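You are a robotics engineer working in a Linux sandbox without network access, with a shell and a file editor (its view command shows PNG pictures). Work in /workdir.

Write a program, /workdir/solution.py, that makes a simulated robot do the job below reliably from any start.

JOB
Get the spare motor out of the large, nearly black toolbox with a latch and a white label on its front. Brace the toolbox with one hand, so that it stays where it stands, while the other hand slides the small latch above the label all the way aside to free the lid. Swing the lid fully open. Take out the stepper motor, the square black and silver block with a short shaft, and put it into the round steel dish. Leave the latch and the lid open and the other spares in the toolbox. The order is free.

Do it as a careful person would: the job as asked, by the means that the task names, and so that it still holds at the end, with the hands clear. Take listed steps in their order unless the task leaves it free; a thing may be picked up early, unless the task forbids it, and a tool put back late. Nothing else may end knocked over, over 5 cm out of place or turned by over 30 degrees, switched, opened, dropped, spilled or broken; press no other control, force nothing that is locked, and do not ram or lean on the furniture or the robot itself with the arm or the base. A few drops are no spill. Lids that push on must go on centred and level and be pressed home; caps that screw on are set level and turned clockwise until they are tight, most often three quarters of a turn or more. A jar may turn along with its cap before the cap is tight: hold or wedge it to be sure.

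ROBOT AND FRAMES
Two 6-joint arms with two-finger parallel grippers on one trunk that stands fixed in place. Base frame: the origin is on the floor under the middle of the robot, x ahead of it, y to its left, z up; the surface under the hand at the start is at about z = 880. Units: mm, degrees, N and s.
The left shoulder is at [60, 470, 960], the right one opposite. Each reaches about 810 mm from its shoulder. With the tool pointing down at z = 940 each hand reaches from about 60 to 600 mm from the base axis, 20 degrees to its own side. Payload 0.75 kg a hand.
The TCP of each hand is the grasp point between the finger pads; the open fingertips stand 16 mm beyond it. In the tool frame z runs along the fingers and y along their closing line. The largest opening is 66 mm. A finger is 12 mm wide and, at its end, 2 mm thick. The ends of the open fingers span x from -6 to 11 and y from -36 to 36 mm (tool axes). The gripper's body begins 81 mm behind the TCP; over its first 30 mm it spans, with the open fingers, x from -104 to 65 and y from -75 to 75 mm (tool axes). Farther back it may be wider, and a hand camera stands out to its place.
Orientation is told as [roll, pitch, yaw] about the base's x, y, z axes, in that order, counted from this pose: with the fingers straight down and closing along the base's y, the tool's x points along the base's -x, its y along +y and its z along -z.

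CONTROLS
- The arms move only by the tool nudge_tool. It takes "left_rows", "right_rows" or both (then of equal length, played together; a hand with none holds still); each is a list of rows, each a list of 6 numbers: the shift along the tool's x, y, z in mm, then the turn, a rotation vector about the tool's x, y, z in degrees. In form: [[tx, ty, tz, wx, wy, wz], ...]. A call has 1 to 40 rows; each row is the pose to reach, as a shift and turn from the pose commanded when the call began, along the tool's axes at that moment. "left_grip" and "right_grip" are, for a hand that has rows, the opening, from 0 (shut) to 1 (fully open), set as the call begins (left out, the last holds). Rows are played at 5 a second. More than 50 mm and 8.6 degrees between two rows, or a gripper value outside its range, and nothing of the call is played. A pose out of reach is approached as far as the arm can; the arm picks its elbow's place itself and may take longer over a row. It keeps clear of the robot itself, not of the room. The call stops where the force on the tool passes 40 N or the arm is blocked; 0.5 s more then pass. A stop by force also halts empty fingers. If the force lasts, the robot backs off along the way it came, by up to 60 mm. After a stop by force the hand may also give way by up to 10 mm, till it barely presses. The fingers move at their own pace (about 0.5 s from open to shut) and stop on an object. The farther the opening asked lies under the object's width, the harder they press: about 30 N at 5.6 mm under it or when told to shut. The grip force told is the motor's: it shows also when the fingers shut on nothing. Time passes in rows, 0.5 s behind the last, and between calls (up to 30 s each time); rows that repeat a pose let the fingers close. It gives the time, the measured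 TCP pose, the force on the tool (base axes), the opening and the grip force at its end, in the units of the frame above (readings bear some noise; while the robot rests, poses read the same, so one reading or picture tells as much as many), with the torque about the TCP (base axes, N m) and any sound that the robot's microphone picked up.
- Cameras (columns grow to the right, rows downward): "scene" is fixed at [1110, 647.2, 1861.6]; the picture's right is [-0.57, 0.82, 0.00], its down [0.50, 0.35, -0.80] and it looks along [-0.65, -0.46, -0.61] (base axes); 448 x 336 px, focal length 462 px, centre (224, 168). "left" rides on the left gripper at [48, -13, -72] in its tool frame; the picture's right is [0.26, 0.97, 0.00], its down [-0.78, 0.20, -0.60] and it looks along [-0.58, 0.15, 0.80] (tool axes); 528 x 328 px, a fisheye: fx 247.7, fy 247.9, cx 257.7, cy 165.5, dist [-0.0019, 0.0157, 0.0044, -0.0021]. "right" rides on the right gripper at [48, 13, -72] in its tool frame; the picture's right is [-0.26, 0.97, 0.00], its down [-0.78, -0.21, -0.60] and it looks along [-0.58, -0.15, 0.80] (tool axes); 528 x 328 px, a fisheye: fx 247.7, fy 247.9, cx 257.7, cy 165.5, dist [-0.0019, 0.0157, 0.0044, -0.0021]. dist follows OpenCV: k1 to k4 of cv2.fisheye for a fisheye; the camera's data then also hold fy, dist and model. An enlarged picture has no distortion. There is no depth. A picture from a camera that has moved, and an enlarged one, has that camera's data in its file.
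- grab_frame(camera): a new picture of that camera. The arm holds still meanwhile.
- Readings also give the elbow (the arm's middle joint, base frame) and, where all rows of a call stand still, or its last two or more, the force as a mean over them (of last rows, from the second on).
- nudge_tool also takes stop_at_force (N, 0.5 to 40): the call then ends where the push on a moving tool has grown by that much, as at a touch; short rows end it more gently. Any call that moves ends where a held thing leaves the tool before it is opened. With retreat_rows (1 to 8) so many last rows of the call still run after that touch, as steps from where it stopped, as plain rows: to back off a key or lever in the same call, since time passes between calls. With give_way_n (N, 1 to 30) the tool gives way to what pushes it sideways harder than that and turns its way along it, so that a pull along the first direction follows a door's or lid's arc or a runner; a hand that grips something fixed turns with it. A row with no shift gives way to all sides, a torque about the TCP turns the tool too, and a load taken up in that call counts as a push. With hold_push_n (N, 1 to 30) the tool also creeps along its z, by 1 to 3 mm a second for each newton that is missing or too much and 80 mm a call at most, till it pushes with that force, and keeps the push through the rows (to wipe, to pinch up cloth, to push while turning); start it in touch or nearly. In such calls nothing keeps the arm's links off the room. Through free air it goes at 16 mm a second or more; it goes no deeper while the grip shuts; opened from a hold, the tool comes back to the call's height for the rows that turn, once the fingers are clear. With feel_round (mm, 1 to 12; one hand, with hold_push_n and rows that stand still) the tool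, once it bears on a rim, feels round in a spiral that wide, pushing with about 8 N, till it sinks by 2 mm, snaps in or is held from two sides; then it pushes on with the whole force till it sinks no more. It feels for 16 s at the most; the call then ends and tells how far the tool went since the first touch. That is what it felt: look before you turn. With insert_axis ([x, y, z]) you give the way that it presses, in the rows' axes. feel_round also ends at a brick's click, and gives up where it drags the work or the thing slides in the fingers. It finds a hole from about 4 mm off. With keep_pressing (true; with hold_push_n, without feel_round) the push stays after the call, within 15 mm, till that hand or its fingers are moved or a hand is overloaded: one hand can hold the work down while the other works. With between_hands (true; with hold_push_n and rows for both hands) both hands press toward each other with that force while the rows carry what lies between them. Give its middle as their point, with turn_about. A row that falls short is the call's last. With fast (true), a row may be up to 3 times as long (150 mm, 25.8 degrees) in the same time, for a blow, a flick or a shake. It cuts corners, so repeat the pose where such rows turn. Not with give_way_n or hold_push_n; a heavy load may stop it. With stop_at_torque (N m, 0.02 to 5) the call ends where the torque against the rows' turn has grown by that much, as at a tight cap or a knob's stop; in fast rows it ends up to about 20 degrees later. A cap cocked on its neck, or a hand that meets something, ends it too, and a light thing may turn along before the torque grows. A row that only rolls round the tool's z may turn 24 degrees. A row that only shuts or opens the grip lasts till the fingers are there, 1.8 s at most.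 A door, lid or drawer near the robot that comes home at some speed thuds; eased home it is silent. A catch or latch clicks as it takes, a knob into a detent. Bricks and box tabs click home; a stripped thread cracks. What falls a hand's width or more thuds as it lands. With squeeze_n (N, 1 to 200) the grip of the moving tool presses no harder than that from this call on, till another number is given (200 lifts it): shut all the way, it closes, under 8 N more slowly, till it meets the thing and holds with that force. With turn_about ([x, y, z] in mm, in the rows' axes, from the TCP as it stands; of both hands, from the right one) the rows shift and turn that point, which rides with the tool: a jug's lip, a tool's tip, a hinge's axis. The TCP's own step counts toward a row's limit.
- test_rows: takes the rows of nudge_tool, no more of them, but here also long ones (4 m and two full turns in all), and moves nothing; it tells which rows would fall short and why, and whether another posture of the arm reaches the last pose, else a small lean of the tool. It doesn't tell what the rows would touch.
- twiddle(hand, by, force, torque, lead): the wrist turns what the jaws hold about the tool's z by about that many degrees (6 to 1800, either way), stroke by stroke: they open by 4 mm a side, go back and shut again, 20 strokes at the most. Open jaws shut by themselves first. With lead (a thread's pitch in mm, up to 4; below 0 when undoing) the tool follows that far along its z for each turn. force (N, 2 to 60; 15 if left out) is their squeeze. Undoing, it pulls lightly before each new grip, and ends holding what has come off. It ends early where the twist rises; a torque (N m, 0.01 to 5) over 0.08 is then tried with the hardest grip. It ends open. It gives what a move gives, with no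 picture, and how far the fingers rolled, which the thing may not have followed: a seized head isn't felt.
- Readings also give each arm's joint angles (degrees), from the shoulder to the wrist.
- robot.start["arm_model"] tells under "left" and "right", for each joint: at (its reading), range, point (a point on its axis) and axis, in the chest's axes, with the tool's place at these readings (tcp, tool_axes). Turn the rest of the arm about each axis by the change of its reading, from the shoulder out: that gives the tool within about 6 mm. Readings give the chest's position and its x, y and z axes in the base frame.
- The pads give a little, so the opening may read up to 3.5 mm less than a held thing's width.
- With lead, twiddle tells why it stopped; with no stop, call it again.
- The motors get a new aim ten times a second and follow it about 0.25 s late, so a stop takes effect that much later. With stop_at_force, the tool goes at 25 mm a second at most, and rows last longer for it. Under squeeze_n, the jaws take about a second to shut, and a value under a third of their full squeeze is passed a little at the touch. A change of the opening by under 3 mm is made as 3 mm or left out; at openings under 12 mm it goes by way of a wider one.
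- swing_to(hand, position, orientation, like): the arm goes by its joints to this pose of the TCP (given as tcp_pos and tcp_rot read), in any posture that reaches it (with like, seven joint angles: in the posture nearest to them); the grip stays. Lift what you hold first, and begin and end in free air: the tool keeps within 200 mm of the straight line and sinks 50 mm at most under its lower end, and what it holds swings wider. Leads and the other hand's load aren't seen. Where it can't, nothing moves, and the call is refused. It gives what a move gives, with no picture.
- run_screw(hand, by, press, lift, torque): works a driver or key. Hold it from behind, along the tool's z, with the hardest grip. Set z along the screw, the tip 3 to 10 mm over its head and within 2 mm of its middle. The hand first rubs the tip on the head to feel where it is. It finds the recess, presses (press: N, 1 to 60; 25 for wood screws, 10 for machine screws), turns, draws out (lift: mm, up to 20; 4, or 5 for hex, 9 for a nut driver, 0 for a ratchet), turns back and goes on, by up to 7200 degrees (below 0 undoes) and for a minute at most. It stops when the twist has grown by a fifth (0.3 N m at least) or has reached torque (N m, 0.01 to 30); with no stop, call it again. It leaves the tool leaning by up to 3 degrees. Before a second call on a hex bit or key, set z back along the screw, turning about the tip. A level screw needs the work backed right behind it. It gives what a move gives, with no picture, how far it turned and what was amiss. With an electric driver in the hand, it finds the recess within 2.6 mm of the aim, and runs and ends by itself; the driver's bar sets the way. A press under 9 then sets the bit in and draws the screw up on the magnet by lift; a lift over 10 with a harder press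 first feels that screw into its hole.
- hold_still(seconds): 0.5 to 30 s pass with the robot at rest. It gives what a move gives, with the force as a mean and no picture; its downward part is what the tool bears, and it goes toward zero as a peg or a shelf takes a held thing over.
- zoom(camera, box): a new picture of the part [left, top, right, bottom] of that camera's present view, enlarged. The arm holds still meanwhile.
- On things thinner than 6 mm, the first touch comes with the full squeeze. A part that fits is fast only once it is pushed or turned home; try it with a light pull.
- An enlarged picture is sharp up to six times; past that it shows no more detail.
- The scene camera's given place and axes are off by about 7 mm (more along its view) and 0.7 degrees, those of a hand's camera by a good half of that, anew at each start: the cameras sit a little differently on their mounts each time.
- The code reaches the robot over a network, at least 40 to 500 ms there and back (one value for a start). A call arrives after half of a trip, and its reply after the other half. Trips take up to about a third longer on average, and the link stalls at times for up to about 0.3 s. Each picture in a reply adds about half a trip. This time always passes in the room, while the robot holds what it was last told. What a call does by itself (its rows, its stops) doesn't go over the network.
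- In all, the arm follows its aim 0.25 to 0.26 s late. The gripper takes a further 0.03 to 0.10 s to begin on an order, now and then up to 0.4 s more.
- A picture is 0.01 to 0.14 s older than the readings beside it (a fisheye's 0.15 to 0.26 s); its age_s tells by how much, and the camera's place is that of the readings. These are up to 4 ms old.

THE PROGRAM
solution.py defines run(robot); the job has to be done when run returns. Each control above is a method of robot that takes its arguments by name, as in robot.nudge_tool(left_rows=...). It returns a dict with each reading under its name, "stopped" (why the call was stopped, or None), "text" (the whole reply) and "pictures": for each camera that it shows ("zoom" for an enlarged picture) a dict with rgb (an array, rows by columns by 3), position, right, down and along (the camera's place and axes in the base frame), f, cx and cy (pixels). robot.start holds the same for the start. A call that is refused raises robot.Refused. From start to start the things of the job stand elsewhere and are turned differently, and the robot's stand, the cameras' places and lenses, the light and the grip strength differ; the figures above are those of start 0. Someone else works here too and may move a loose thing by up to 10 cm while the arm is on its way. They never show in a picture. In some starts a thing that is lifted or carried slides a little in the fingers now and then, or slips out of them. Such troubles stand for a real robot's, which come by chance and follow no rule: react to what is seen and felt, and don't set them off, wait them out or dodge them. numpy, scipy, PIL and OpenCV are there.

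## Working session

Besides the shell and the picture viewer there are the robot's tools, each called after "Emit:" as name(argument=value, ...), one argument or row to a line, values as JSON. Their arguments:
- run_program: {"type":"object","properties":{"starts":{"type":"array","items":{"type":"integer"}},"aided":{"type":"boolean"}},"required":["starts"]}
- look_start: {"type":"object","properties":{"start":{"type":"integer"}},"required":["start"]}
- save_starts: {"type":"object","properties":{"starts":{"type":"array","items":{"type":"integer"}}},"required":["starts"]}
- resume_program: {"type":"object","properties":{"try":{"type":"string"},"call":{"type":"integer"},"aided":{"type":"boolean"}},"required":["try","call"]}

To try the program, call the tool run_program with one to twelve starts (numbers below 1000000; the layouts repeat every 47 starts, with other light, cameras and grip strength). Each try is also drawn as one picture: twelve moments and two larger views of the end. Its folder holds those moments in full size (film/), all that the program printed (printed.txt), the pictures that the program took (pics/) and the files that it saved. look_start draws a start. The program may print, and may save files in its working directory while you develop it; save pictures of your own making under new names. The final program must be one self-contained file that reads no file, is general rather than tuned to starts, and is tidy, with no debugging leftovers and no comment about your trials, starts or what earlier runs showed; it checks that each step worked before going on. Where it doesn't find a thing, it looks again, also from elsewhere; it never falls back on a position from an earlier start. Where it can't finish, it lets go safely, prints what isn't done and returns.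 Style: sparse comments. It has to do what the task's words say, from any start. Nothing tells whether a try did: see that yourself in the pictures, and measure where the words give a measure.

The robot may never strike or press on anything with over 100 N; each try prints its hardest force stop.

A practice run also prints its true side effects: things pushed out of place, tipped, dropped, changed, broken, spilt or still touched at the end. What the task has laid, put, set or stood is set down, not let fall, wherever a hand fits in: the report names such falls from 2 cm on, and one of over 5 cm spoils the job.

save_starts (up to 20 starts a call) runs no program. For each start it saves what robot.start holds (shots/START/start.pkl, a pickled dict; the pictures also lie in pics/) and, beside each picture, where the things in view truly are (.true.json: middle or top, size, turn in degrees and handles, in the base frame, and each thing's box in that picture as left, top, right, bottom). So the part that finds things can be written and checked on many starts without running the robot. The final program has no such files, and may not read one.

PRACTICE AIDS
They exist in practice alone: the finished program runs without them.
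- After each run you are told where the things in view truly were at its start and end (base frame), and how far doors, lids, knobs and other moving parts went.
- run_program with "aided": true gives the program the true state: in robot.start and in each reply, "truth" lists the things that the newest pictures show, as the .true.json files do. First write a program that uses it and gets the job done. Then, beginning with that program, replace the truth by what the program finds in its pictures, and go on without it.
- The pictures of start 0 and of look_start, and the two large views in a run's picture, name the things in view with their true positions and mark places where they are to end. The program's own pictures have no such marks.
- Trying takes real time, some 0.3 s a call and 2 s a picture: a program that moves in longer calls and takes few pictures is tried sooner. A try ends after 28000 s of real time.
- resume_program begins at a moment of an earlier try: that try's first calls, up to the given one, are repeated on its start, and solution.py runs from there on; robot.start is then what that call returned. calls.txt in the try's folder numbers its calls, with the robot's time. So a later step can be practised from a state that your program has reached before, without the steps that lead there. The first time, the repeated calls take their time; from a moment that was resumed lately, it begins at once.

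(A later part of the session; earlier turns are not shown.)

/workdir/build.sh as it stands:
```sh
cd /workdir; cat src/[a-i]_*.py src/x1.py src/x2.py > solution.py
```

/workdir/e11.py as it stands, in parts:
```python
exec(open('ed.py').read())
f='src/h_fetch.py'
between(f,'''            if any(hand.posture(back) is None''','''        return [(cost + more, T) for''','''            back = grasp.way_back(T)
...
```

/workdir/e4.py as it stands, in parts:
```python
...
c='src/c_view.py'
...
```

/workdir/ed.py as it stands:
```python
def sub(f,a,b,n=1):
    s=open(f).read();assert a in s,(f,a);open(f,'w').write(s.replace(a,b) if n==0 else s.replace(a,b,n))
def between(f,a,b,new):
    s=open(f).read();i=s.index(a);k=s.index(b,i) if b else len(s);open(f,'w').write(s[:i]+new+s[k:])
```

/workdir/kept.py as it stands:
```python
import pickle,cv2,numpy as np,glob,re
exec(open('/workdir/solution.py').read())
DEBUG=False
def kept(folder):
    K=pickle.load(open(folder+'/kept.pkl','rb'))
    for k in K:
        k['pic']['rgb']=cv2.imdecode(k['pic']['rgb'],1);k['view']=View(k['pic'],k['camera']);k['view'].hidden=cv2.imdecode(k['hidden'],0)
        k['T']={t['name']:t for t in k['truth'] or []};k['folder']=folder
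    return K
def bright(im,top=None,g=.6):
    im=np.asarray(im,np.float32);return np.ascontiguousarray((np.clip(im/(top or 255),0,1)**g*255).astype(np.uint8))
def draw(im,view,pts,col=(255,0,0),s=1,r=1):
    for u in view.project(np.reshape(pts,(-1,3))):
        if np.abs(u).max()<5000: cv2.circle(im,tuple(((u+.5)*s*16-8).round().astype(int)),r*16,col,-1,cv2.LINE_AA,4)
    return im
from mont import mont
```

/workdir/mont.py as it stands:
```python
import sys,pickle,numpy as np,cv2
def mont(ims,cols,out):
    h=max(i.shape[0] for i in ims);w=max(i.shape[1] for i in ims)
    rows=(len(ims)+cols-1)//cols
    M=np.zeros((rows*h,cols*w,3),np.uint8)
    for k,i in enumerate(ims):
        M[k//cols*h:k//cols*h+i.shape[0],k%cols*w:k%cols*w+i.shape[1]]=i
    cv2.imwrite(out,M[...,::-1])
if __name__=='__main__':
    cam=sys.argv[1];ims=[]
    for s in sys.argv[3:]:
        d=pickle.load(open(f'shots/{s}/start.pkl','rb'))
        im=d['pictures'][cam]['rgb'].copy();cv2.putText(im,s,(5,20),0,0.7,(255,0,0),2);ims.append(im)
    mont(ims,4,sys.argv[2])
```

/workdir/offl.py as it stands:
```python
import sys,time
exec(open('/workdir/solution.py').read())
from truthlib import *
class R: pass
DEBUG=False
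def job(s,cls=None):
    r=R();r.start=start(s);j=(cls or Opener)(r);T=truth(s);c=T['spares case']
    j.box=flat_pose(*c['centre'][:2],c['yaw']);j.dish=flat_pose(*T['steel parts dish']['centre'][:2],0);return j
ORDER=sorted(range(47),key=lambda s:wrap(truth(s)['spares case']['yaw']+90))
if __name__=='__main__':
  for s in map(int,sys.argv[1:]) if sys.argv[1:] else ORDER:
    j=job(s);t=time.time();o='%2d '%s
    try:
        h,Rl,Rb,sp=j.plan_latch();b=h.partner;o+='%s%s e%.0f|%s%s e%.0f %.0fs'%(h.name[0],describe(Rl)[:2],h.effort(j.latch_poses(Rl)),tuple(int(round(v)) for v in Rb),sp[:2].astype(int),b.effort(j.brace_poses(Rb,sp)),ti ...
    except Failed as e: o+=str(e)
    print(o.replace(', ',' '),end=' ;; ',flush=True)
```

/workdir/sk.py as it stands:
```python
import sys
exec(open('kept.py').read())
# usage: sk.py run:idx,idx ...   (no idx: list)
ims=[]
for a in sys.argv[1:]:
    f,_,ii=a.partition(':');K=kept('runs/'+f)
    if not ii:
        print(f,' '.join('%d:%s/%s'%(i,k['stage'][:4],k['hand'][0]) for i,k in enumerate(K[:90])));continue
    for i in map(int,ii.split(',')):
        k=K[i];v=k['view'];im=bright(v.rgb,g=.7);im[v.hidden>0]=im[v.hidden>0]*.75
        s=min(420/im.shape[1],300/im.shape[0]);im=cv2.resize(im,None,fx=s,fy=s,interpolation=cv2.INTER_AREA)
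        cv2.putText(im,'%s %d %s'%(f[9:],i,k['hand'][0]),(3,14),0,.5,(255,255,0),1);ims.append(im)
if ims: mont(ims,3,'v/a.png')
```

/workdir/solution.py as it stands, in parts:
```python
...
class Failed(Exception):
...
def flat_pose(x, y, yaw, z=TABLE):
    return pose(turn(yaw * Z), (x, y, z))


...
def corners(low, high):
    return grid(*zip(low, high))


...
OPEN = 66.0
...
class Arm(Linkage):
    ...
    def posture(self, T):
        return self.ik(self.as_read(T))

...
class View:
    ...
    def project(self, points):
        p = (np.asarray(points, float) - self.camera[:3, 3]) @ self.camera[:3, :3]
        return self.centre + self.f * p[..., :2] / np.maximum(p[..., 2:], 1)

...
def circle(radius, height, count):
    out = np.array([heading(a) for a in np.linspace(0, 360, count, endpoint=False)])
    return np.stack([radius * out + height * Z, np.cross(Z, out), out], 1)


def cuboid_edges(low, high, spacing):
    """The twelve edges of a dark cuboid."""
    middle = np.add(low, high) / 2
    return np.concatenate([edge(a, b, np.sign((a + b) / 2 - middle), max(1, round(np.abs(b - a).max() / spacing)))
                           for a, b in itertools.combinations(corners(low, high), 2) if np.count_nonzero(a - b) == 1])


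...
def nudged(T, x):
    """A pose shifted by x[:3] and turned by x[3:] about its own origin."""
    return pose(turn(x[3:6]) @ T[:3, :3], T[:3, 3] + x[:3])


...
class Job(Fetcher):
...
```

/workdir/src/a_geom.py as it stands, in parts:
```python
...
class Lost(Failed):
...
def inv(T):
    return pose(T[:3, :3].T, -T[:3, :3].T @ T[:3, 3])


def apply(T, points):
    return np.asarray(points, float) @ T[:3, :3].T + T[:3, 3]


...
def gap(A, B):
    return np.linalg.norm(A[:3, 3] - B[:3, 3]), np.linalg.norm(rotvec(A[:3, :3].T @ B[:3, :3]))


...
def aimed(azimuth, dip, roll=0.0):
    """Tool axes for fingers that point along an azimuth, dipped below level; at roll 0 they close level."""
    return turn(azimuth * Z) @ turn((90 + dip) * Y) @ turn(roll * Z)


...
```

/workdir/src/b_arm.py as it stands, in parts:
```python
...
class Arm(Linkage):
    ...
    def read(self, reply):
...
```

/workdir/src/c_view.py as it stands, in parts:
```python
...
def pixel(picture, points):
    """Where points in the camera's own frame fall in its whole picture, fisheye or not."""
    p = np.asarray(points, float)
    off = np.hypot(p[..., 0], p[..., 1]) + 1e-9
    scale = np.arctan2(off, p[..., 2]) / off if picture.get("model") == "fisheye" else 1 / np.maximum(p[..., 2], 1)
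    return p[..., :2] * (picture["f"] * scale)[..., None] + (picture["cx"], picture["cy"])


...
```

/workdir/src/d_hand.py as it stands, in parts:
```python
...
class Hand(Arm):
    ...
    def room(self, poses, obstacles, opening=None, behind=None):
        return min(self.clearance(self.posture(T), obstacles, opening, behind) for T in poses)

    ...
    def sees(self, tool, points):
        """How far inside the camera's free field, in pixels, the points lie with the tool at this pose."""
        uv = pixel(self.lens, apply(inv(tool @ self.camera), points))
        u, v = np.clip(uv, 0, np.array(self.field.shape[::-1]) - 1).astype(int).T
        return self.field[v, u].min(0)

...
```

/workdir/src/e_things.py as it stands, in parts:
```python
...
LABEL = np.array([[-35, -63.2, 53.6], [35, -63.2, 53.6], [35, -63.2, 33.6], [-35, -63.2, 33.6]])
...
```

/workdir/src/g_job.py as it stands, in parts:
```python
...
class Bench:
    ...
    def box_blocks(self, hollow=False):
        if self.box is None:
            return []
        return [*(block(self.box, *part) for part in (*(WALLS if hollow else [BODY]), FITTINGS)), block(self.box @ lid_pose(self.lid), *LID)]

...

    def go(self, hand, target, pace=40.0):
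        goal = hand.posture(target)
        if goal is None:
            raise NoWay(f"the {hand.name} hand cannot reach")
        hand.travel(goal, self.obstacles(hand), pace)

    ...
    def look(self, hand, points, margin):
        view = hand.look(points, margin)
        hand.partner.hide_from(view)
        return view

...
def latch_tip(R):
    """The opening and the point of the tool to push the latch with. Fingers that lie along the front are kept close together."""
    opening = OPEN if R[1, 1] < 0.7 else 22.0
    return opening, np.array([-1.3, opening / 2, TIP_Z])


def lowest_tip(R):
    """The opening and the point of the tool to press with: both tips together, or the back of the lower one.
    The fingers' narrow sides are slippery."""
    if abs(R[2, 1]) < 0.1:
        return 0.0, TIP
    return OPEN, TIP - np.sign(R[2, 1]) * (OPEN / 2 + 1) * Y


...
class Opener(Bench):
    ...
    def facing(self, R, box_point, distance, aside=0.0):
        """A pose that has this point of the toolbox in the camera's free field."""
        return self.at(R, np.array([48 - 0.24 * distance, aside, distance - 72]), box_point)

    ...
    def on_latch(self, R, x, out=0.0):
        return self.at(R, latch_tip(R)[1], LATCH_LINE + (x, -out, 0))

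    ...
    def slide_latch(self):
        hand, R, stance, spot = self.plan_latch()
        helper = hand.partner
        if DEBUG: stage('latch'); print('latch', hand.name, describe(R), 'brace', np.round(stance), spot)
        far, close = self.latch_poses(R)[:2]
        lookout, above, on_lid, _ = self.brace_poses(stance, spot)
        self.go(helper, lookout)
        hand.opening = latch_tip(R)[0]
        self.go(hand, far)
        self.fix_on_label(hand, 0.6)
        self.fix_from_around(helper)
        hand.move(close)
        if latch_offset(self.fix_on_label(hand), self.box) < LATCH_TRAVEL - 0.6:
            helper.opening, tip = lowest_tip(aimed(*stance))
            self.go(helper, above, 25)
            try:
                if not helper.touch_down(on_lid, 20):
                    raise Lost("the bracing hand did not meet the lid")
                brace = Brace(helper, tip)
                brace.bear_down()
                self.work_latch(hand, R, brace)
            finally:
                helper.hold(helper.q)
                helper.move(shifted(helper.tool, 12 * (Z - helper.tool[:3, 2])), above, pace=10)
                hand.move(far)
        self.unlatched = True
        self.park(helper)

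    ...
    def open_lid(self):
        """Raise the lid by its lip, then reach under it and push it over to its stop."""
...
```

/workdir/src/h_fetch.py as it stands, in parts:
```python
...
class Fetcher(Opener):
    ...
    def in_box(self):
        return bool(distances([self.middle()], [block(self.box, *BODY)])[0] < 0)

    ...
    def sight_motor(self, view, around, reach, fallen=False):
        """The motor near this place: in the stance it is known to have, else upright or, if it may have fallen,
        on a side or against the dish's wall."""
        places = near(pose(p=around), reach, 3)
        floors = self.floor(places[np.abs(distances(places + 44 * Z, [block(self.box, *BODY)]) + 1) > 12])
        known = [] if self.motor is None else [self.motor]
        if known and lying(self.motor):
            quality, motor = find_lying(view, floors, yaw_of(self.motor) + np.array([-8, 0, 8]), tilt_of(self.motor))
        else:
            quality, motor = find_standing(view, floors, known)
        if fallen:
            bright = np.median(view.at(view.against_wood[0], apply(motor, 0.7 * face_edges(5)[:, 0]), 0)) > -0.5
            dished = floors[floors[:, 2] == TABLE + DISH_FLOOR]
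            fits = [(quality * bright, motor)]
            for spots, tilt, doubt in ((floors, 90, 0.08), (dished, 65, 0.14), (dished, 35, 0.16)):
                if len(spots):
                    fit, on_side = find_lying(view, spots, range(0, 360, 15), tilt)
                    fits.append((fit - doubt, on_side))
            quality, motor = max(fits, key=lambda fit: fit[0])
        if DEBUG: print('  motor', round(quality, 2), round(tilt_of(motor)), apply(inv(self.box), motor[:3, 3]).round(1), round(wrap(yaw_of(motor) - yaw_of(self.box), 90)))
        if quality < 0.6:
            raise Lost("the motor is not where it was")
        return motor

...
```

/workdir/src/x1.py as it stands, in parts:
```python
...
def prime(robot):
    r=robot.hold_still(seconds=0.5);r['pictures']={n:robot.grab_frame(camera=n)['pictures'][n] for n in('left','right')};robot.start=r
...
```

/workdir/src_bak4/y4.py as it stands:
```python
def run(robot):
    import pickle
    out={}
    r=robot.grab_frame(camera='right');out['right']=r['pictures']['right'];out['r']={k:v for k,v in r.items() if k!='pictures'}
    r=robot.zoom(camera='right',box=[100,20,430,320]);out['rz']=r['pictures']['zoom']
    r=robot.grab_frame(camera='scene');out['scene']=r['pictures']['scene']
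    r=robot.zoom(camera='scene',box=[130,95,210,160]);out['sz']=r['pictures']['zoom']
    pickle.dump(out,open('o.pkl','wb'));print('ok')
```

Emit:
run_program(
  starts=[132,131,119,134,135,136],
  aided=true,
)

```text
start 132: the program ran to its end; ended at 770 s after 361 calls; force stops 2, the hardest at 40 N; side effects: none; picture: runs/038_start132/film.png
truly, at the start (base frame, mm): spares case middle [561.0, 20.0, 924.0], turned 30.0 degrees; spares case lid middle [560.0, 22.0, 977.0], turned to -0.0 degrees (shut 0.0, open 96.0); steel parts dish middle [298.0, 104.0, 901.0], turned -8.0 degrees; glass wash jar middle [540.0, 470.0, 925.0], turned -90.0 degrees; frame corner middle [506.0, 300.0, 889.0], turned -90.0 degrees; wire brush middle [540.0, 690.0, 900.0], turned -87.0 degrees; empty spool middle [655.0, 535.0, 903.0], turned -82.0 degrees
truly, at the end (base frame, mm): spares case middle [554.0, 38.0, 924.0], turned 29.0 degrees; spares case latch middle [611.0, -11.0, 965.0], slid to 26.0 (shut 0.0, open 26.0); spares case lid middle [553.0, 41.0, 977.0], turned to -0.0 degrees (shut 0.0, open 96.0); steel parts dish middle [298.0, 104.0, 901.0], turned -8.0 degrees; glass wash jar middle [540.0, 470.0, 925.0], turned -90.0 degrees; frame corner middle [506.0, 300.0, 889.0], turned -90.0 degrees; wire brush middle [540.0, 690.0, 900.0], turned -87.0 degrees; empty spool middle [655.0, 535.0, 903.0], turned -82.0 degrees
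truly, parts that move: spares case lid turns from 0 (shut) to 96 (open) degrees: -0 at the start, -0 to -0 on the way, -0 at the end; spares case latch slides from 0 (shut) to 26 (open) mm: 0 at the start, 0 to 26 on the way, 26 at the end; frame corner screw turns from 0 (shut) to 1440 (open) degrees: 0 at the start, 0 to 0 on the way, 0 at the end; printer menu dial turns from 0 (shut) to 240 (open) degrees: 0 at the start, 0 to 0 on the way, 0 at the end; left belt tension knob turns from 0 (shut) to 180 (open) degrees: 180 at the start, 180 to 180 on the way, 180 at the end; printer door turns from 0 (shut) to 100 (open) degrees: 57.1 at the start, 57.1 to 57.1 on the way, 57.1 at the end; side camera turns from -40 (shut) to 40 (open) degrees: -0 at the start, -0 to -0 on the way, -0 at the end; filament dryer dial turns from 0 (shut) to 180 (open) degrees: 0 at the start, 0 to 0 on the way, 0 at the end
Setback: the label is not where it was|Setback: the lid did not come fully open|Setback: the lid did not come fully open|Setback: the lid did not come fully open|Setback: the lid did not come fully open|Setback: the lid did not come fully open|Setback: the lid did not come fully open|Not done: the latch is not aside; the lid is not fully open; the motor is not in the dish

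start 131: the program ran to its end; ended at 570 s after 253 calls; force stops 0; side effects: none; picture: runs/038_start131/film.png
truly, at the start (base frame, mm): spares case middle [445.0, -52.0, 924.0], turned -53.0 degrees; spares case latch middle [389.0, -95.0, 965.0], slid to 0.0 (shut 0.0, open 26.0); spares case lid middle [447.0, -51.0, 977.0], turned to -0.0 degrees (shut 0.0, open 96.0); steel parts dish middle [427.0, 349.0, 901.0], turned -13.0 degrees; glass wash jar middle [540.0, 520.0, 925.0], turned -90.0 degrees; wire brush middle [540.0, 740.0, 900.0], turned -87.0 degrees
truly, at the end (base frame, mm): spares case middle [449.0, -46.0, 924.0], turned -53.0 degrees; spares case latch middle [409.0, -110.0, 965.0], slid to 26.0 (shut 0.0, open 26.0); spares case lid middle [518.0, 6.0, 1034.0], turned to 96.0 degrees (shut 0.0, open 96.0); stepper motor middle [425.0, 349.0, 923.0], turned 140.0 degrees; steel parts dish middle [427.0, 349.0, 901.0], turned -13.0 degrees; glass wash jar middle [540.0, 520.0, 925.0], turned -90.0 degrees; wire brush middle [540.0, 740.0, 900.0], turned -87.0 degrees; frame corner screw middle [640.0, 372.0, 902.0], turned to -0.0 degrees (shut 0.0, open 1440.0); empty spool middle [655.0, 585.0, 903.0], turned -82.0 degrees
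truly, parts that move: spares case latch slides from 0 (shut) to 26 (open) mm: 0 at the start, 0 to 26 on the way, 26 at the end; spares case lid turns from 0 (shut) to 96 (open) degrees: -0 at the start, -0 to 96 on the way, 96 at the end; frame corner screw turns from 0 (shut) to 1440 (open) degrees: -0 at the start, -0 to -0 on the way, -0 at the end; printer door turns from 0 (shut) to 100 (open) degrees: 57.1 at the start, 57.1 to 57.1 on the way, 57.1 at the end; filament dryer dial turns from 0 (shut) to 180 (open) degrees: 0 at the start, 0 to 0 on the way, 0 at the end; filament dryer lid turns from 0 (shut) to 105 (open) degrees: -0 at the start, -0 to -0 on the way, -0 at the end
Setback: stopped in row 10 (left hand): the held thing left |Setback: the motor is not where it was|Setback: the motor is not where it was|Setback: stopped in row 5 (left hand): the held thing left t|Done: the toolbox is open and the motor is in the dish.

start 119: the program ran to its end; ended at 378 s after 178 calls; force stops 0; side effects: none; picture: runs/038_start119/film.png
truly, at the start (base frame, mm): spares case middle [441.0, -85.0, 924.0], turned 10.0 degrees; spares case latch middle [453.0, -155.0, 965.0], slid to 0.0 (shut 0.0, open 26.0); spares case lid middle [440.0, -82.0, 977.0], turned to -0.0 degrees (shut 0.0, open 96.0); steel parts dish middle [340.0, 123.0, 901.0], turned -9.0 degrees; glass wash jar middle [540.0, 570.0, 925.0], turned -90.0 degrees
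truly, at the end (base frame, mm): spares case middle [441.0, -81.0, 924.0], turned 11.0 degrees; spares case lid middle [426.0, 3.0, 1034.0], turned to 95.8 degrees (shut 0.0, open 96.0); stepper motor middle [332.0, 116.0, 923.0], turned -41.0 degrees; steel parts dish middle [340.0, 123.0, 901.0], turned -9.0 degrees; glass wash jar middle [540.0, 570.0, 925.0], turned -90.0 degrees; frame corner middle [551.0, 247.0, 889.0], turned -90.0 degrees
truly, parts that move: spares case latch slides from 0 (shut) to 26 (open) mm: 0 at the start, 0 to 26 on the way, 26 at the end; spares case lid turns from 0 (shut) to 96 (open) degrees: -0 at the start, -0 to 95.8 on the way, 95.8 at the end; frame corner screw turns from 0 (shut) to 1440 (open) degrees: -0 at the start, -0 to -0 on the way, -0 at the end; printer door turns from 0 (shut) to 100 (open) degrees: 57.1 at the start, 57.1 to 57.1 on the way, 57.1 at the end; printer menu dial turns from 0 (shut) to 240 (open) degrees: 0 at the start, 0 to 0 on the way, 0 at the end; side camera turns from -40 (shut) to 40 (open) degrees: -0 at the start, -0 to -0 on the way, -0 at the end
Done: the toolbox is open and the motor is in the dish.

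start 134: the program ran to its end; ended at 215 s after 125 calls; force stops 0; side effects: none; picture: runs/038_start134/film.png
truly, at the start (base frame, mm): spares case middle [380.0, -22.0, 924.0], turned -146.0 degrees; spares case latch middle [341.0, 37.0, 965.0], slid to 0.0 (shut 0.0, open 26.0); spares case lid middle [382.0, -24.0, 977.0], turned to -0.0 degrees (shut 0.0, open 96.0); steel parts dish middle [323.0, 197.0, 901.0], turned -87.0 degrees; printed pulley middle [645.0, -512.0, 885.0], turned -90.0 degrees
truly, at the end (base frame, mm): spares case middle [385.0, -27.0, 924.0], turned -149.0 degrees; spares case latch middle [326.0, 20.0, 965.0], slid to 26.0 (shut 0.0, open 26.0); spares case lid middle [430.0, -100.0, 1034.0], turned to 96.0 degrees (shut 0.0, open 96.0); stepper motor middle [324.0, 194.0, 923.0], turned -157.0 degrees; steel parts dish middle [323.0, 197.0, 901.0], turned -87.0 degrees; frame corner middle [551.0, 385.0, 889.0], turned -90.0 degrees; printed pulley middle [645.0, -512.0, 885.0], turned -90.0 degrees
truly, parts that move: spares case latch slides from 0 (shut) to 26 (open) mm: 0 at the start, 0 to 26 on the way, 26 at the end; spares case lid turns from 0 (shut) to 96 (open) degrees: -0 at the start, -0 to 96 on the way, 96 at the end; frame corner screw turns from 0 (shut) to 1440 (open) degrees: 0 at the start, 0 to 0 on the way, 0 at the end; printer door turns from 0 (shut) to 100 (open) degrees: 57.1 at the start, 57.1 to 57.1 on the way, 57.1 at the end; right belt tension knob turns from 0 (shut) to 180 (open) degrees: 180 at the start, 180 to 180 on the way, 180 at the end
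Done: the toolbox is open and the motor is in the dish.

start 135: the program ran to its end; ended at 203 s after 132 calls; force stops 0; side effects: none; picture: runs/038_start135/film.png
truly, at the start (base frame, mm): spares case middle [384.0, 62.0, 924.0], turned -172.0 degrees; spares case latch middle [375.0, 133.0, 965.0], slid to 0.0 (shut 0.0, open 26.0); spares case lid middle [385.0, 60.0, 977.0], turned to -0.0 degrees (shut 0.0, open 96.0); steel parts dish middle [306.0, 320.0, 901.0], turned -134.0 degrees; frame corner middle [481.0, 350.0, 889.0], turned -90.0 degrees; glass wash jar middle [540.0, 520.0, 925.0], turned -90.0 degrees
truly, at the end (base frame, mm): spares case middle [385.0, 59.0, 924.0], turned -174.0 degrees; spares case latch middle [352.0, 127.0, 965.0], slid to 26.0 (shut 0.0, open 26.0); spares case lid middle [394.0, -27.0, 1034.0], turned to 96.0 degrees (shut 0.0, open 96.0); stepper motor middle [309.0, 314.0, 923.0], turned 147.0 degrees; steel parts dish middle [306.0, 320.0, 901.0], turned -134.0 degrees; frame corner middle [481.0, 350.0, 889.0], turned -90.0 degrees; glass wash jar middle [540.0, 520.0, 925.0], turned -90.0 degrees; empty spool middle [655.0, 585.0, 903.0], turned -82.0 degrees
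truly, parts that move: spares case latch slides from 0 (shut) to 26 (open) mm: 0 at the start, 0 to 26 on the way, 26 at the end; spares case lid turns from 0 (shut) to 96 (open) degrees: -0 at the start, -0 to 96 on the way, 96 at the end; frame corner screw turns from 0 (shut) to 1440 (open) degrees: 0 at the start, 0 to 0 on the way, 0 at the end; filament dryer dial turns from 0 (shut) to 180 (open) degrees: 0 at the start, 0 to 0 on the way, 0 at the end
Done: the toolbox is open and the motor is in the dish.

start 136: the program ran to its end; ended at 263 s after 138 calls; force stops 0; side effects: none; picture: runs/038_start136/film.png
truly, at the start (base frame, mm): spares case middle [419.0, -28.0, 924.0], turned -154.0 degrees; spares case latch middle [388.0, 36.0, 965.0], slid to 0.0 (shut 0.0, open 26.0); spares case lid middle [420.0, -30.0, 977.0], turned to -0.0 degrees (shut 0.0, open 96.0); steel parts dish middle [490.0, 182.0, 901.0], turned 89.0 degrees; glass wash jar middle [640.0, 420.0, 925.0], turned -90.0 degrees; wire brush middle [640.0, 640.0, 900.0], turned -87.0 degrees
truly, at the end (base frame, mm): spares case middle [415.0, -31.0, 924.0], turned -151.0 degrees; spares case latch middle [358.0, 19.0, 965.0], slid to 26.0 (shut 0.0, open 26.0); spares case lid middle [457.0, -106.0, 1034.0], turned to 96.0 degrees (shut 0.0, open 96.0); stepper motor middle [494.0, 182.0, 923.0], turned -139.0 degrees; steel parts dish middle [490.0, 182.0, 901.0], turned 89.0 degrees; glass wash jar middle [640.0, 420.0, 925.0], turned -90.0 degrees; wire brush middle [640.0, 640.0, 900.0], turned -87.0 degrees
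truly, parts that move: spares case latch slides from 0 (shut) to 26 (open) mm: 0 at the start, 0 to 26 on the way, 26 at the end; spares case lid turns from 0 (shut) to 96 (open) degrees: -0 at the start, -0 to 96 on the way, 96 at the end; frame corner screw turns from 0 (shut) to 1440 (open) degrees: -0 at the start, -0 to -0 on the way, -0 at the end; filament dryer dial turns from 0 (shut) to 180 (open) degrees: 0 at the start, 0 to 0 on the way, 0 at the end
Done: the toolbox is open and the motor is in the dish.
```

```bash
cd /workdir; grep -v '   latch \|  sight\|  label\|  dish [rl]' runs/038_start131/out.txt | cut -c1-130 | sed -n '/== pick/,$p' | head -90; echo; grep -v '   latch \|  sight\|  label\|  dish [rl]' runs/038_start132/out.txt | cut -c1-150 | head -56
```

```text
== pick
pick left 22.0 (-55, 85, 0) 5.7
  outline 0.71
  anchor left [-5.8 -0.6  3.6] [-1.7 -0.   2.4] 7 3
  motor 0.77 0 [-83.5 -21.4  39. ] 6
  shift [-0.6 -0.3  0. ] -0.1
  motor 0.79 0 [-83.4 -22.2  39.4] 6
  shift [ 0.1  0.3 -0.4] 0.0
  at grasp [-0.2 -0.7  2. ]
  width 4.0
REPLY left stopped in row 10 (left hand): the held thing left the tool; the commanded pose is now the measured one None 0.0 [  8.4
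Setback: stopped in row 10 (left hand): the held thing left the tool; the commanded pose is now the measured one
== survey
SURVEY box [450. -41.] -52 dish [429. 362.] lid 96.0
== seek
plan to get a view 1.4
  outline 0.72
  anchor right [-1.5  8.8  6.9] [ 2.4  2.1 -2.4] 11 4
  motor 0.98 0 [-90.2  -4.4  37. ] -1
  body 0.57 [-90.9  -4.2  39. ]
plan to take the motor 6.1
== pick
pick right 22.0 (116, 60, 0) 7.6
  outline 0.82
  anchor right [ 2.6 -6.4  3.1] [-1.1 -0.5 -0.6] 10 4
  motor 0.51 0 [-90.   -4.4  38.8] -1
  motor 0.51 0 [-89.9  -4.4  38.7] 0
Setback: the motor is not where it was
== survey
SURVEY box [450. -41.] -52 dish [431. 363.] lid 96.0
== seek
plan to get a view 1.9
  outline 0.72
  anchor right [-2.4  7.4  7.4] [ 2.9  1.9 -2.3] 11 4
  motor 0.98 0 [-90.4  -3.7  36. ] -1
  body 0.72 [-89.5  -3.5  39. ]
plan to take the motor 6.5
== pick
pick right 22.0 (116, 60, 0) 8.4
  outline 0.81
  anchor right [ 2.6 -4.2  2.6] [-1.5 -0.3 -0.8] 11 4
  motor 0.51 0 [-89.9  -3.5  39.3] -1
  motor 0.56 0 [-83.6  -5.6  40.2] -1
Setback: the motor is not where it was
== survey
SURVEY box [444. -44.] -51 dish [429. 361.] lid 96.0
== seek
plan to get a view 1.9
  outline 0.72
  anchor right [-7.4  7.6  5.3] [ 1.6  2.  -2.5] 12 4
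  motor 0.98 0 [-90.8  -4.1  34. ] -1
  body 0.61 [-90.5  -4.   39. ]
plan to take the motor 6.5
== pick
pick right 22.0 (117, 65, 0) 7.6
  outline 0.72
  anchor right [  6.3 -13.9   7.2] [0.5 0.6 1.2] 14 4
  motor 0.55 0 [-86.3  -9.5  40.9] 0
  motor 0.66 0 [-77.8  -6.5  43.8] 1
  shift [-6.2 11.7 -4.8] -1.5
  at grasp [-0.8  1.8  2. ]
  width 4.0
== put
plan to set the motor down inf
plan to set the motor down 1.4
put (71, 57, 0) [278. 153. 939.]
  down [1.4 1.6 2. ] 4.0
== seek
plan to get a view 1.9
  motor 0.98 1 [-264.6   12.9   35.5] 35
plan to take the motor 0.5
== pick
pick left 58.0 (164, 90, 0) 11.0
  motor 0.98 0 [-264.8    8.8   33.2] 35
  shift [3.4 2.5 2.8] 0.1
  motor 0.98 1 [-264.    12.    35.5] 35
  shift [0.4 1.1 0.5] 0.3
  at grasp [-0.7  0.6 -0.3]
  width 34.5
REPLY left stopped in row 5 (left hand): the held thing left the tool; the commanded pose is now the measured one None 0.0 [ 2.6 -
Setback: stopped in row 5 (left hand): the held thing left the tool; the commanded pose is now the measured one
== survey
SURVEY box [444. -45.] -51 dish [431. 360.] lid 96.0
== seek
plan to get a view 1.5
  motor 0.97 1 [-266.2    5.5   30.1] 19
plan to take the motor 0.5
== pick
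pick left 58.0 (57, 90, 180) 11.0
  motor 0.98 0 [-268.1    3.5   32.3] 19

== survey
calib right [-0.3  4.   5.2] [1. 1.]
calib left [-4.8 -4.9  2.8] [0.97 1.  ]
SURVEY box [559.  24.] 30 dish [320. 126.] lid 0
plan to the latch with the toolbox braced 15.0
== latch
latch right (36, 25, 0) brace [-69.  36. -90.] [ 50 -22 105]
  anchor right [3.  8.7 4.8] [ 2.  -0.6  2.7] 10 3
  outline 0.69
  anchor left [-3.8  2.7 -0.6] [-0.7  1.9 -0.1] 5 2
Setback: the label is not where it was
== survey
plan to get a view 1.9
  outline 0.91
  anchor left [-3.3 -1.2  6.6] [-1.1  2.6  1.5] 8 3
  front 0.61
SURVEY box [560.  25.] 30 dish [320. 125.] lid 0
plan to the latch with the toolbox braced 15.2
== latch
latch right (36, 25, 0) brace [-69.  36.  90.] [ 50 -22 105]
  anchor right [4.7 9.1 4.9] [ 2.1 -0.4  2.8] 11 4
  outline 0.78
  anchor left [ 5.8  8.8 -6.3] [-1.7  0.4 -1.1] 10 4
  anchor right [ 0.1 -3.1 -4.2] [-0.9  0.9  0.4] 8 3
REPLY left stopped in row 2 (left hand): the force on the tool passed its limit at 40 N (the readings are from after the stop); the commanded pose is 
   bear 25 [ 19.9 -16.6  26. ] [-1.2  1.2 -1.2] T 0 0 1 L0.0
  anchor right [ 0.1 -0.8  0.2] [ 0.1 -0.  -0.1] 7 3
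  offset 0.75 T 0 0 1 L0.0
== latched
  latch start [ -7.  -74.2  84.8] 0.1 0.36
  anchor right [-4.1 -2.  -0.1] [-0.1 -0.2 -1.4] 4 2
  offset 24.25 T 2 1 2 L26.0
== latched
  latch start [ 16.9 -72.8  86.1] 0.3 0.35
REPLY left stopped in row 2 (left hand): the force on the tool passed its limit at 40 N (the readings are from after the stop); the commanded pose is 
   bear 23 [ 5.6 -3.6 17.8] [-0.8  0.9 -1.5] T 2 1 2 L26.0
  anchor right [ 0.3 -0.8 -0.1] [0.  0.2 0.1] 4 2
  offset 27.5 T 2 1 2 L26.0
== latched
plan to the lid's lip 4.4
== lid
lid right (42, 20, 90) -60
  anchor right [-2.2  4.9 -0.5] [ 1.4 -1.6 -0.8] 7 3
  anchor right [ 0.7 -3.4  0.4] [-0.3  0.3  0.1] 5 3
  anchor right [ 1.8 -1.   1.8] [-0.   0.3  0.1] 5 3
   lid end [-59.8 -44.5  92.9]
== survey
SURVEY box [566.  29.] 32 dish [319. 126.] lid 0
Setback: the lid did not come fully open
== survey
SURVEY box [565.  29.] 32 dish [320. 124.] lid 0
plan to the latch with the toolbox braced 21.2
== latch
latch right (36, 18, 0) brace [-70.  36.  90.] [ 50 -22 105]
  anchor right [12.4  8.3  8.6] [ 2.7 -1.4  2.7] 17 4
  outline 0.81
```

```bash
cd /workdir; python3 - <<'E'
exec(open('kept.py').read())
K=kept('runs/038_start131')
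print([(i,k['stage'][:2],k['hand'][0],k['T']['spares case']['centre'][:2],k['T']['spares case']['yaw']) for i,k in enumerate(K) if k['stage'] in('pick',) and 'spares case' in k['T']])
K=kept('runs/038_start132')
print([(i,k['stage'][:3],k['hand'][0],k['T']['spares case']['centre'][:2],k['T']['spares case']['yaw']) for i,k in enumerate(K[:45]) if k['stage'] in('latch','lid') and 'spares case' in k['T']])
E
```

```text
[(24, 'pi', 'l', [450.0, -46.0], -53.0), (25, 'pi', 'l', [450.0, -46.0], -53.0), (26, 'pi', 'l', [450.0, -46.0], -53.0), (35, 'pi', 'r', [449.0, -46.0], -53.0), (36, 'pi', 'r', [449.0, -46.0], -53.0), (37, 'pi', 'r', [449.0, -46.0], -53.0), (46, 'pi', 'r', [449.0, -46.0], -53.0), (47, 'pi', 'r', [449.0, -46.0], -53.0), (48, 'pi', 'r', [449.0, -46.0], -53.0), (57, 'pi', 'r', [449.0, -46.0], -53.0), (58, 'pi', 'r', [449.0, -46.0], -53.0), (59, 'pi', 'r', [449.0, -46.0], -53.0), (61, 'pi', 'l', [449.0, -46.0], -53.0), (62, 'pi', 'l', [449.0, -46.0], -53.0), (70, 'pi', 'l', [449.0, -46.0], -53.0), (71, 'pi', 'l', [449.0, -46.0], -53.0)]
[(8, 'lat', 'r', [561.0, 20.0], 30.0), (9, 'lat', 'l', [561.0, 20.0], 30.0), (10, 'lat', 'r', [561.0, 20.0], 30.0), (18, 'lat', 'r', [561.0, 20.0], 30.0), (19, 'lat', 'l', [561.0, 20.0], 30.0), (20, 'lat', 'r', [561.0, 20.0], 30.0), (21, 'lat', 'r', [561.0, 20.0], 31.0), (24, 'lid', 'r', [562.0, 23.0], 32.0), (25, 'lid', 'r', [562.0, 23.0], 32.0), (26, 'lid', 'r', [562.0, 23.0], 32.0), (39, 'lat', 'r', [562.0, 23.0], 32.0), (40, 'lat', 'l', [562.0, 23.0], 32.0), (41, 'lat', 'r', [562.0, 23.0], 32.0), (42, 'lid', 'r', [562.0, 23.0], 32.0), (43, 'lid', 'r', [562.0, 23.0], 32.0), (44, 'lid', 'r', [562.0, 23.0], 32.0)]
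```

```bash
cd /workdir; python3 sk.py 038_start131:34,35,36,37,48,59 038_start132:10,25,26
```

```text
(no output)
```

View /workdir/v/a.png

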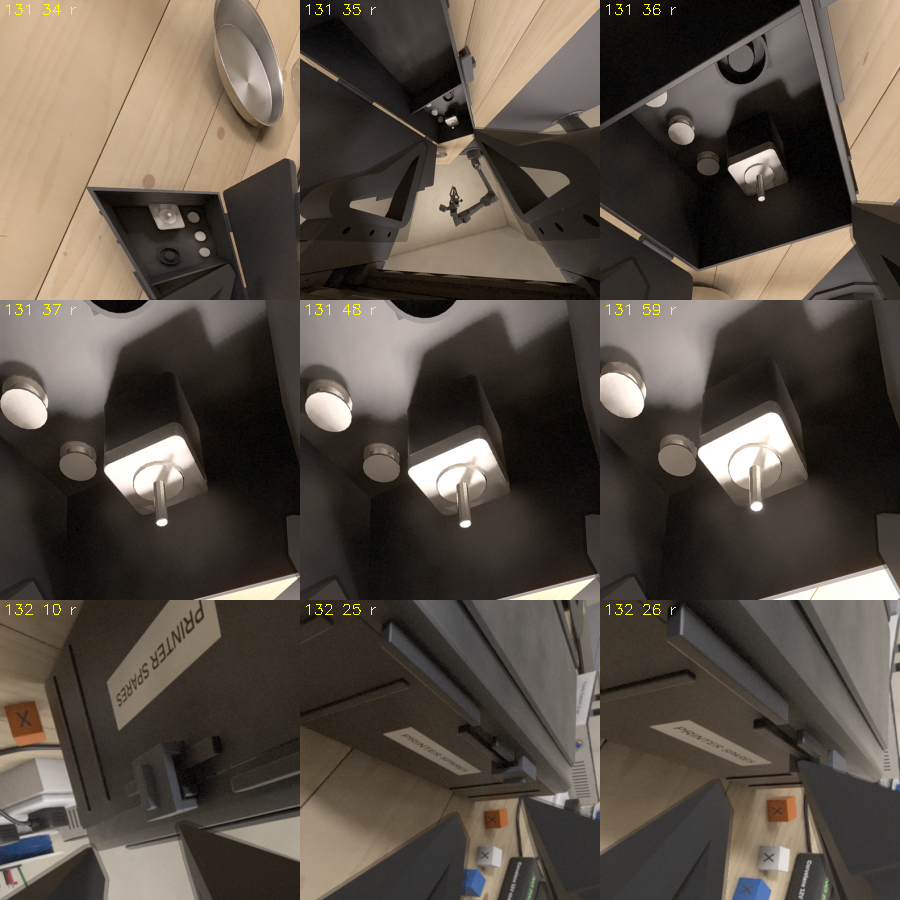

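```bash
cd /workdir; cat src/y4.py; python3 - <<'E'
exec(open('ed.py').read())
sub('src/h_fetch.py','''        if quality < 0.6:
            raise Lost("the motor is not''','''        boxed_as_known = known and self.in_box() and gap(motor, self.motor)[0] < 20  # part of its face may mirror a dark wall
        if quality < (0.45 if boxed_as_known else 0.6):
            raise Lost("the motor is not''')
C=[l.split() for l in open('runs/038_start132/calls.txt')]
pics=[c[0] for c in C if c[3] in('zoom','grab_frame')];print(pics[22:28])
E
cat > t36.py <<'E'
__name__='x'
exec(open('offl.py').read())
j=job(38);h=j.right
for az,dip in ((36,25),(43,18),(57,31),(78,37)):
  RR=aimed(az,dip)
  for pt,d in (((12,-66,60),150),((12,-66,71),150),((5,-66,60),150),((5,-66,60),165),((5,-66,66),175),((0,-66,56),165)):
    T=j.facing(RR,pt,d);print(az,dip,pt,d,h.sees(T,apply(j.box,LABEL)).round(),apply(inv(T@h.camera),apply(j.box,[[26,-73,96]])).shape and pixel(h.lens,apply(inv(T@h.camera),apply(j.box,[[0,-73,96],[26,-73,96]])))[:,1].round(),pixel(h.lens,apply(inv(h.camera),[[9,11,16],[9,-11,16]]))[:,1].round(),round(h.room([T],j.box_blocks(),latch_tip(RR)[0])))
E
python3 t36.py
```

```text
def run(robot):
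    row=np.array([-5.64, -0.29, -31.51, -0.11, -0.08, -0.12])
    robot.hold_still(seconds=3)
    for k in range(6):
        s=1 if k%2==0 else -1
        r=robot.nudge_tool(right_rows=[(s*row*t/5).tolist() for t in range(1,6)],right_grip=0.0)
        print(r['time_s'],r['right_tcp_pos'],r['right_width'],r['right_gripper_force'],r['stopped'])
        if r['stopped']: break
['88', '113', '119', '121', '123', '138']
36 25 (12, -66, 60) 150 0.0 [127. 130.] [110. 123.] 8
36 25 (12, -66, 71) 150 0.0 [108. 114.] [110. 123.] 11
36 25 (5, -66, 60) 150 0.0 [128. 131.] [110. 123.] 8
36 25 (5, -66, 60) 165 7.0 [122. 126.] [110. 123.] 17
36 25 (5, -66, 66) 175 2.0 [110. 115.] [110. 123.] 25
36 25 (0, -66, 56) 165 15.0 [129. 131.] [110. 123.] 16
43 18 (12, -66, 60) 150 0.0 [128. 129.] [110. 123.] 16
43 18 (12, -66, 71) 150 0.0 [110. 113.] [110. 123.] 18
43 18 (5, -66, 60) 150 5.0 [129. 129.] [110. 123.] 16
43 18 (5, -66, 60) 165 11.0 [122. 124.] [110. 123.] 27
43 18 (5, -66, 66) 175 6.0 [111. 113.] [110. 123.] 34
43 18 (0, -66, 56) 165 19.0 [128. 129.] [110. 123.] 27
57 31 (12, -66, 60) 150 0.0 [123. 132.] [110. 123.] 11
57 31 (12, -66, 71) 150 0.0 [103. 115.] [110. 123.] 16
57 31 (5, -66, 60) 150 5.0 [125. 134.] [110. 123.] 11
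57 31 (5, -66, 60) 165 10.0 [119. 128.] [110. 123.] 24
57 31 (5, -66, 66) 175 6.0 [107. 117.] [110. 123.] 35
57 31 (0, -66, 56) 165 18.0 [127. 135.] [110. 123.] 22AttributeError: 'NoneType' object has no attribute 'radians'

The above exception was the direct cause of the following exception:

Traceback (most recent call last):
  File "/workdir/t36.py", line 7, in <module>
    T=j.facing(RR,pt,d);print(az,dip,pt,d,h.sees(T,apply(j.box,LABEL)).round(),apply(inv(T@h.camera),apply(j.box,[[26,-73,96]])).shape and pixel(h.lens,apply(inv(T@h.camera),apply(j.box,[[0,-73,96],[26,-73,96]])))[:,1].round(),pixel(h.lens,apply(inv(h.camera),[[9,11,16],[9,-11,16]]))[:,1].round(),round(h.room([T],j.box_blocks(),latch_tip(RR)[0])))
                                                                                                                                                                                                                                                                                                                ~~~~~~^^^^^^^^^^^^^^^^^^^^^^^^^^^^^^^^^^^^^
  File "<string>", line 635, in room
  File "<string>", line 635, in <genexpr>
  File "<string>", line 627, in clearance
  File "<string>", line 176, in links
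TypeError: loop of ufunc does not support argument 0 of type NoneType which has no callable radians method
```

```bash
cd /workdir; python3 - <<'E'
exec(open('ed.py').read())
between('src/g_job.py','''        rise = (OPEN - latch_tip''','''    def brace_poses''','''        slant = max(0.0, R[1, 1])
        return [self.facing(R, (5, -63, 48), 215), self.facing(R, (12 - 9 * slant, -66, 60), 145 + 32 * slant),
                self.on_latch(R, -24, 6), self.on_latch(R, 27)]

''')
E
cat > src/y5.py <<'E'

def run(robot):
    global JOB
    prime(robot);j=JOB=Job(robot);j.box=flat_pose(560,25,30);j.dish=flat_pose(320,125,0);h=j.right
    h.camera=nudged(h.camera,np.array([-.3,4,5.2,0,0,0]));n=[0]
    mv=h.move
    def shot(tag):
        v=h.look(apply(h.tool,corners((-25,5,0),(35,60,50))),0.1,hide=False);im=((v.rgb/255)**.6*255).astype(np.uint8).copy()
        for p in np.r_[cuboid_edges((-90,-74,92),(-35,-63,96),4)[:,0]]:
            cv2.circle(im,tuple(int(a) for a in v.project(apply(j.box,p))),1,(255,0,0),-1)
        cv2.imwrite('lip%d.png'%n[0],im[...,::-1]);n[0]+=1
        print(tag,[apply(inv(j.box)@h.tool,(x,s*33,16)).round(1) for s in (1,-1) for x in (-1.3,8.8)])
    def move(*T,**kw):
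        if len(T)>8 and kw.get('load')==0:
            shot('under')
            for a in (2,4,6): mv(*T[a-2:a],**kw);shot(a)
            raise Failed('x')
        mv(*T,**kw)
    h.move=move
    try: j.open_lid()
    except Failed as e: print(e)
E
cat src/[a-i]_*.py src/x1.py src/y5.py > solution.py
```

```text
(no output)
```

Emit:
resume_program(
  try="038_start132",
  call=119,
)

```text
start 132: the program ran to its end; ended at 240 s after 25 calls; force stops 2, the hardest at 40 N; side effects: none; picture: runs/039_start132/film.png
truly, at the start (base frame, mm): spares case middle [561.0, 20.0, 924.0], turned 30.0 degrees; spares case lid middle [560.0, 22.0, 977.0], turned to -0.0 degrees (shut 0.0, open 96.0); steel parts dish middle [298.0, 104.0, 901.0], turned -8.0 degrees; glass wash jar middle [540.0, 470.0, 925.0], turned -90.0 degrees; frame corner middle [506.0, 300.0, 889.0], turned -90.0 degrees; wire brush middle [540.0, 690.0, 900.0], turned -87.0 degrees; empty spool middle [655.0, 535.0, 903.0], turned -82.0 degrees
truly, at the end (base frame, mm): spares case middle [562.0, 23.0, 924.0], turned 32.0 degrees; spares case latch middle [621.0, -24.0, 965.0], slid to 26.0 (shut 0.0, open 26.0); spares case lid middle [559.0, 27.0, 988.0], turned to 9.3 degrees (shut 0.0, open 96.0); stepper motor middle [502.0, -39.0, 912.0], turned 38.0 degrees; steel parts dish middle [298.0, 104.0, 901.0], turned -8.0 degrees; blue test cube middle [722.0, -52.0, 890.0], turned -90.0 degrees; belt idler middle [494.0, 26.0, 887.0], turned 32.0 degrees; belt idler middle [523.0, 42.0, 887.0], turned 32.0 degrees; belt idler middle [465.0, 8.0, 887.0], turned 32.0 degrees; braided cable middle [784.0, -217.0, 931.0]; white test cube middle [738.0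, -10.0, 890.0], turned -65.0 degrees; power bank middle [782.0, -202.0, 904.0], turned -90.0 degrees; orange test cube middle [725.0, 35.0, 890.0], turned -40.0 degrees; battery charger middle [864.0, -10.0, 901.0], turned -90.0 degrees; glass wash jar middle [540.0, 470.0, 925.0], turned -90.0 degrees; frame corner screw middle [475.0, 322.0, 902.0], turned to 0.0 degrees (shut 0.0, open 1440.0)
truly, parts that move: spares case lid turns from 0 (shut) to 96 (open) degrees: -0 at the start, -0 to 9.3 on the way, 9.3 at the end; printer menu dial turns from 0 (shut) to 240 (open) degrees: 0 at the start, 0 to 0 on the way, 0 at the end; left belt tension knob turns from 0 (shut) to 180 (open) degrees: 180 at the start, 180 to 180 on the way, 180 at the end; printer door turns from 0 (shut) to 100 (open) degrees: 57.1 at the start, 57.1 to 57.1 on the way, 57.1 at the end; side camera turns from -40 (shut) to 40 (open) degrees: -0 at the start, -0 to -0 on the way, -0 at the end; filament dryer dial turns from 0 (shut) to 180 (open) degrees: 0 at the start, 0 to 0 on the way, 0 at the end; spares case latch slides from 0 (shut) to 26 (open) mm: 26 at the start, 26 to 26 on the way, 26 at the end; frame corner screw turns from 0 (shut) to 1440 (open) degrees: 0 at the start, 0 to 0 on the way, 0 at the end
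plan to the lid's lip 4.1
== lid
lid right (42, 20, 90) -60
  anchor right [-2.   7.2 -0.2] [ 2.7 -1.5  0.5] 8 3
  anchor right [-0. -4.  1.] [-0.3  0.6  0.3] 4 3
  anchor right [ 1.8 -0.5  1.4] [-0.1  0.2  0.1] 5 3
under [array([-36.7, -57.8, 145.6]), array([-43.5, -50.3, 145.7]), array([-53.2, -72.5,  83.5]), array([-60. , -65. ,  83.5])]
2 [array([-37.2, -56.5, 154.2]), array([-44. , -49. , 154.2]), array([-54. , -71.9,  92.2]), array([-60.7, -64.4,  92.2])]
4 [array([-36.2, -56.1, 162.9]), array([-42.9, -48.6, 162.8]), array([-52.8, -71.4, 100.9]), array([-59.6, -63.9, 100.8])]
6 [array([-36.2, -54.8, 172.5]), array([-42.9, -47.3, 172.5]), array([-52.8, -70.2, 110.5]), array([-59.6, -62.7, 110.5])]
x
```

```bash
cd /workdir; python3 - <<'E'
exec(open('ed.py').read())
f='src/g_job.py'
sub(f,'''    def go(self, hand, target, pace=40.0):
        goal = hand.posture(target)
''','''    def go(self, hand, target, opening=OPEN, pace=40.0):
        if not len(hand.cargo):
            hand.opening = opening
        goal = hand.posture(target)
''')
sub(f,'''        hand.opening = latch_tip(R)[0]
        self.go(hand, far)
''','''        self.go(hand, far, latch_tip(R)[0])
''')
sub(f,'''            helper.opening, tip = lowest_tip(aimed(*stance))
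            self.go(helper, above, 25)
''','''            opening, tip = lowest_tip(aimed(*stance))
            self.go(helper, above, opening, 25)
''')
E
grep -n "self.go(" src/*.py | cut -c1-150; sh build.sh; python3 -c "exec(open('solution.py').read())"
```

```text
src/g_job.py:125:                self.go(hand, shifted(start, shift))
src/g_job.py:140:            self.go(hand, placed(aimed(azimuth * hand.side, 62), hand.camera[:3, 3], (x, 30 - y * hand.side, 1300)))
src/g_job.py:240:        self.go(hand, T)
src/g_job.py:452:        self.go(helper, lookout)
src/g_job.py:453:        self.go(hand, far, latch_tip(R)[0])
src/g_job.py:459:            self.go(helper, above, opening, 25)
src/g_job.py:513:        self.go(hand, far)
src/h_fetch.py:241:        self.go(hand, far)
src/h_fetch.py:304:        self.go(hand, self.grasp.raised(target, 75 * Z))
src/h_fetch.py:317:            self.go(hand, grasp.raised(self.plan_put(grasp, self.dish_spots()), 85 * Z))
```

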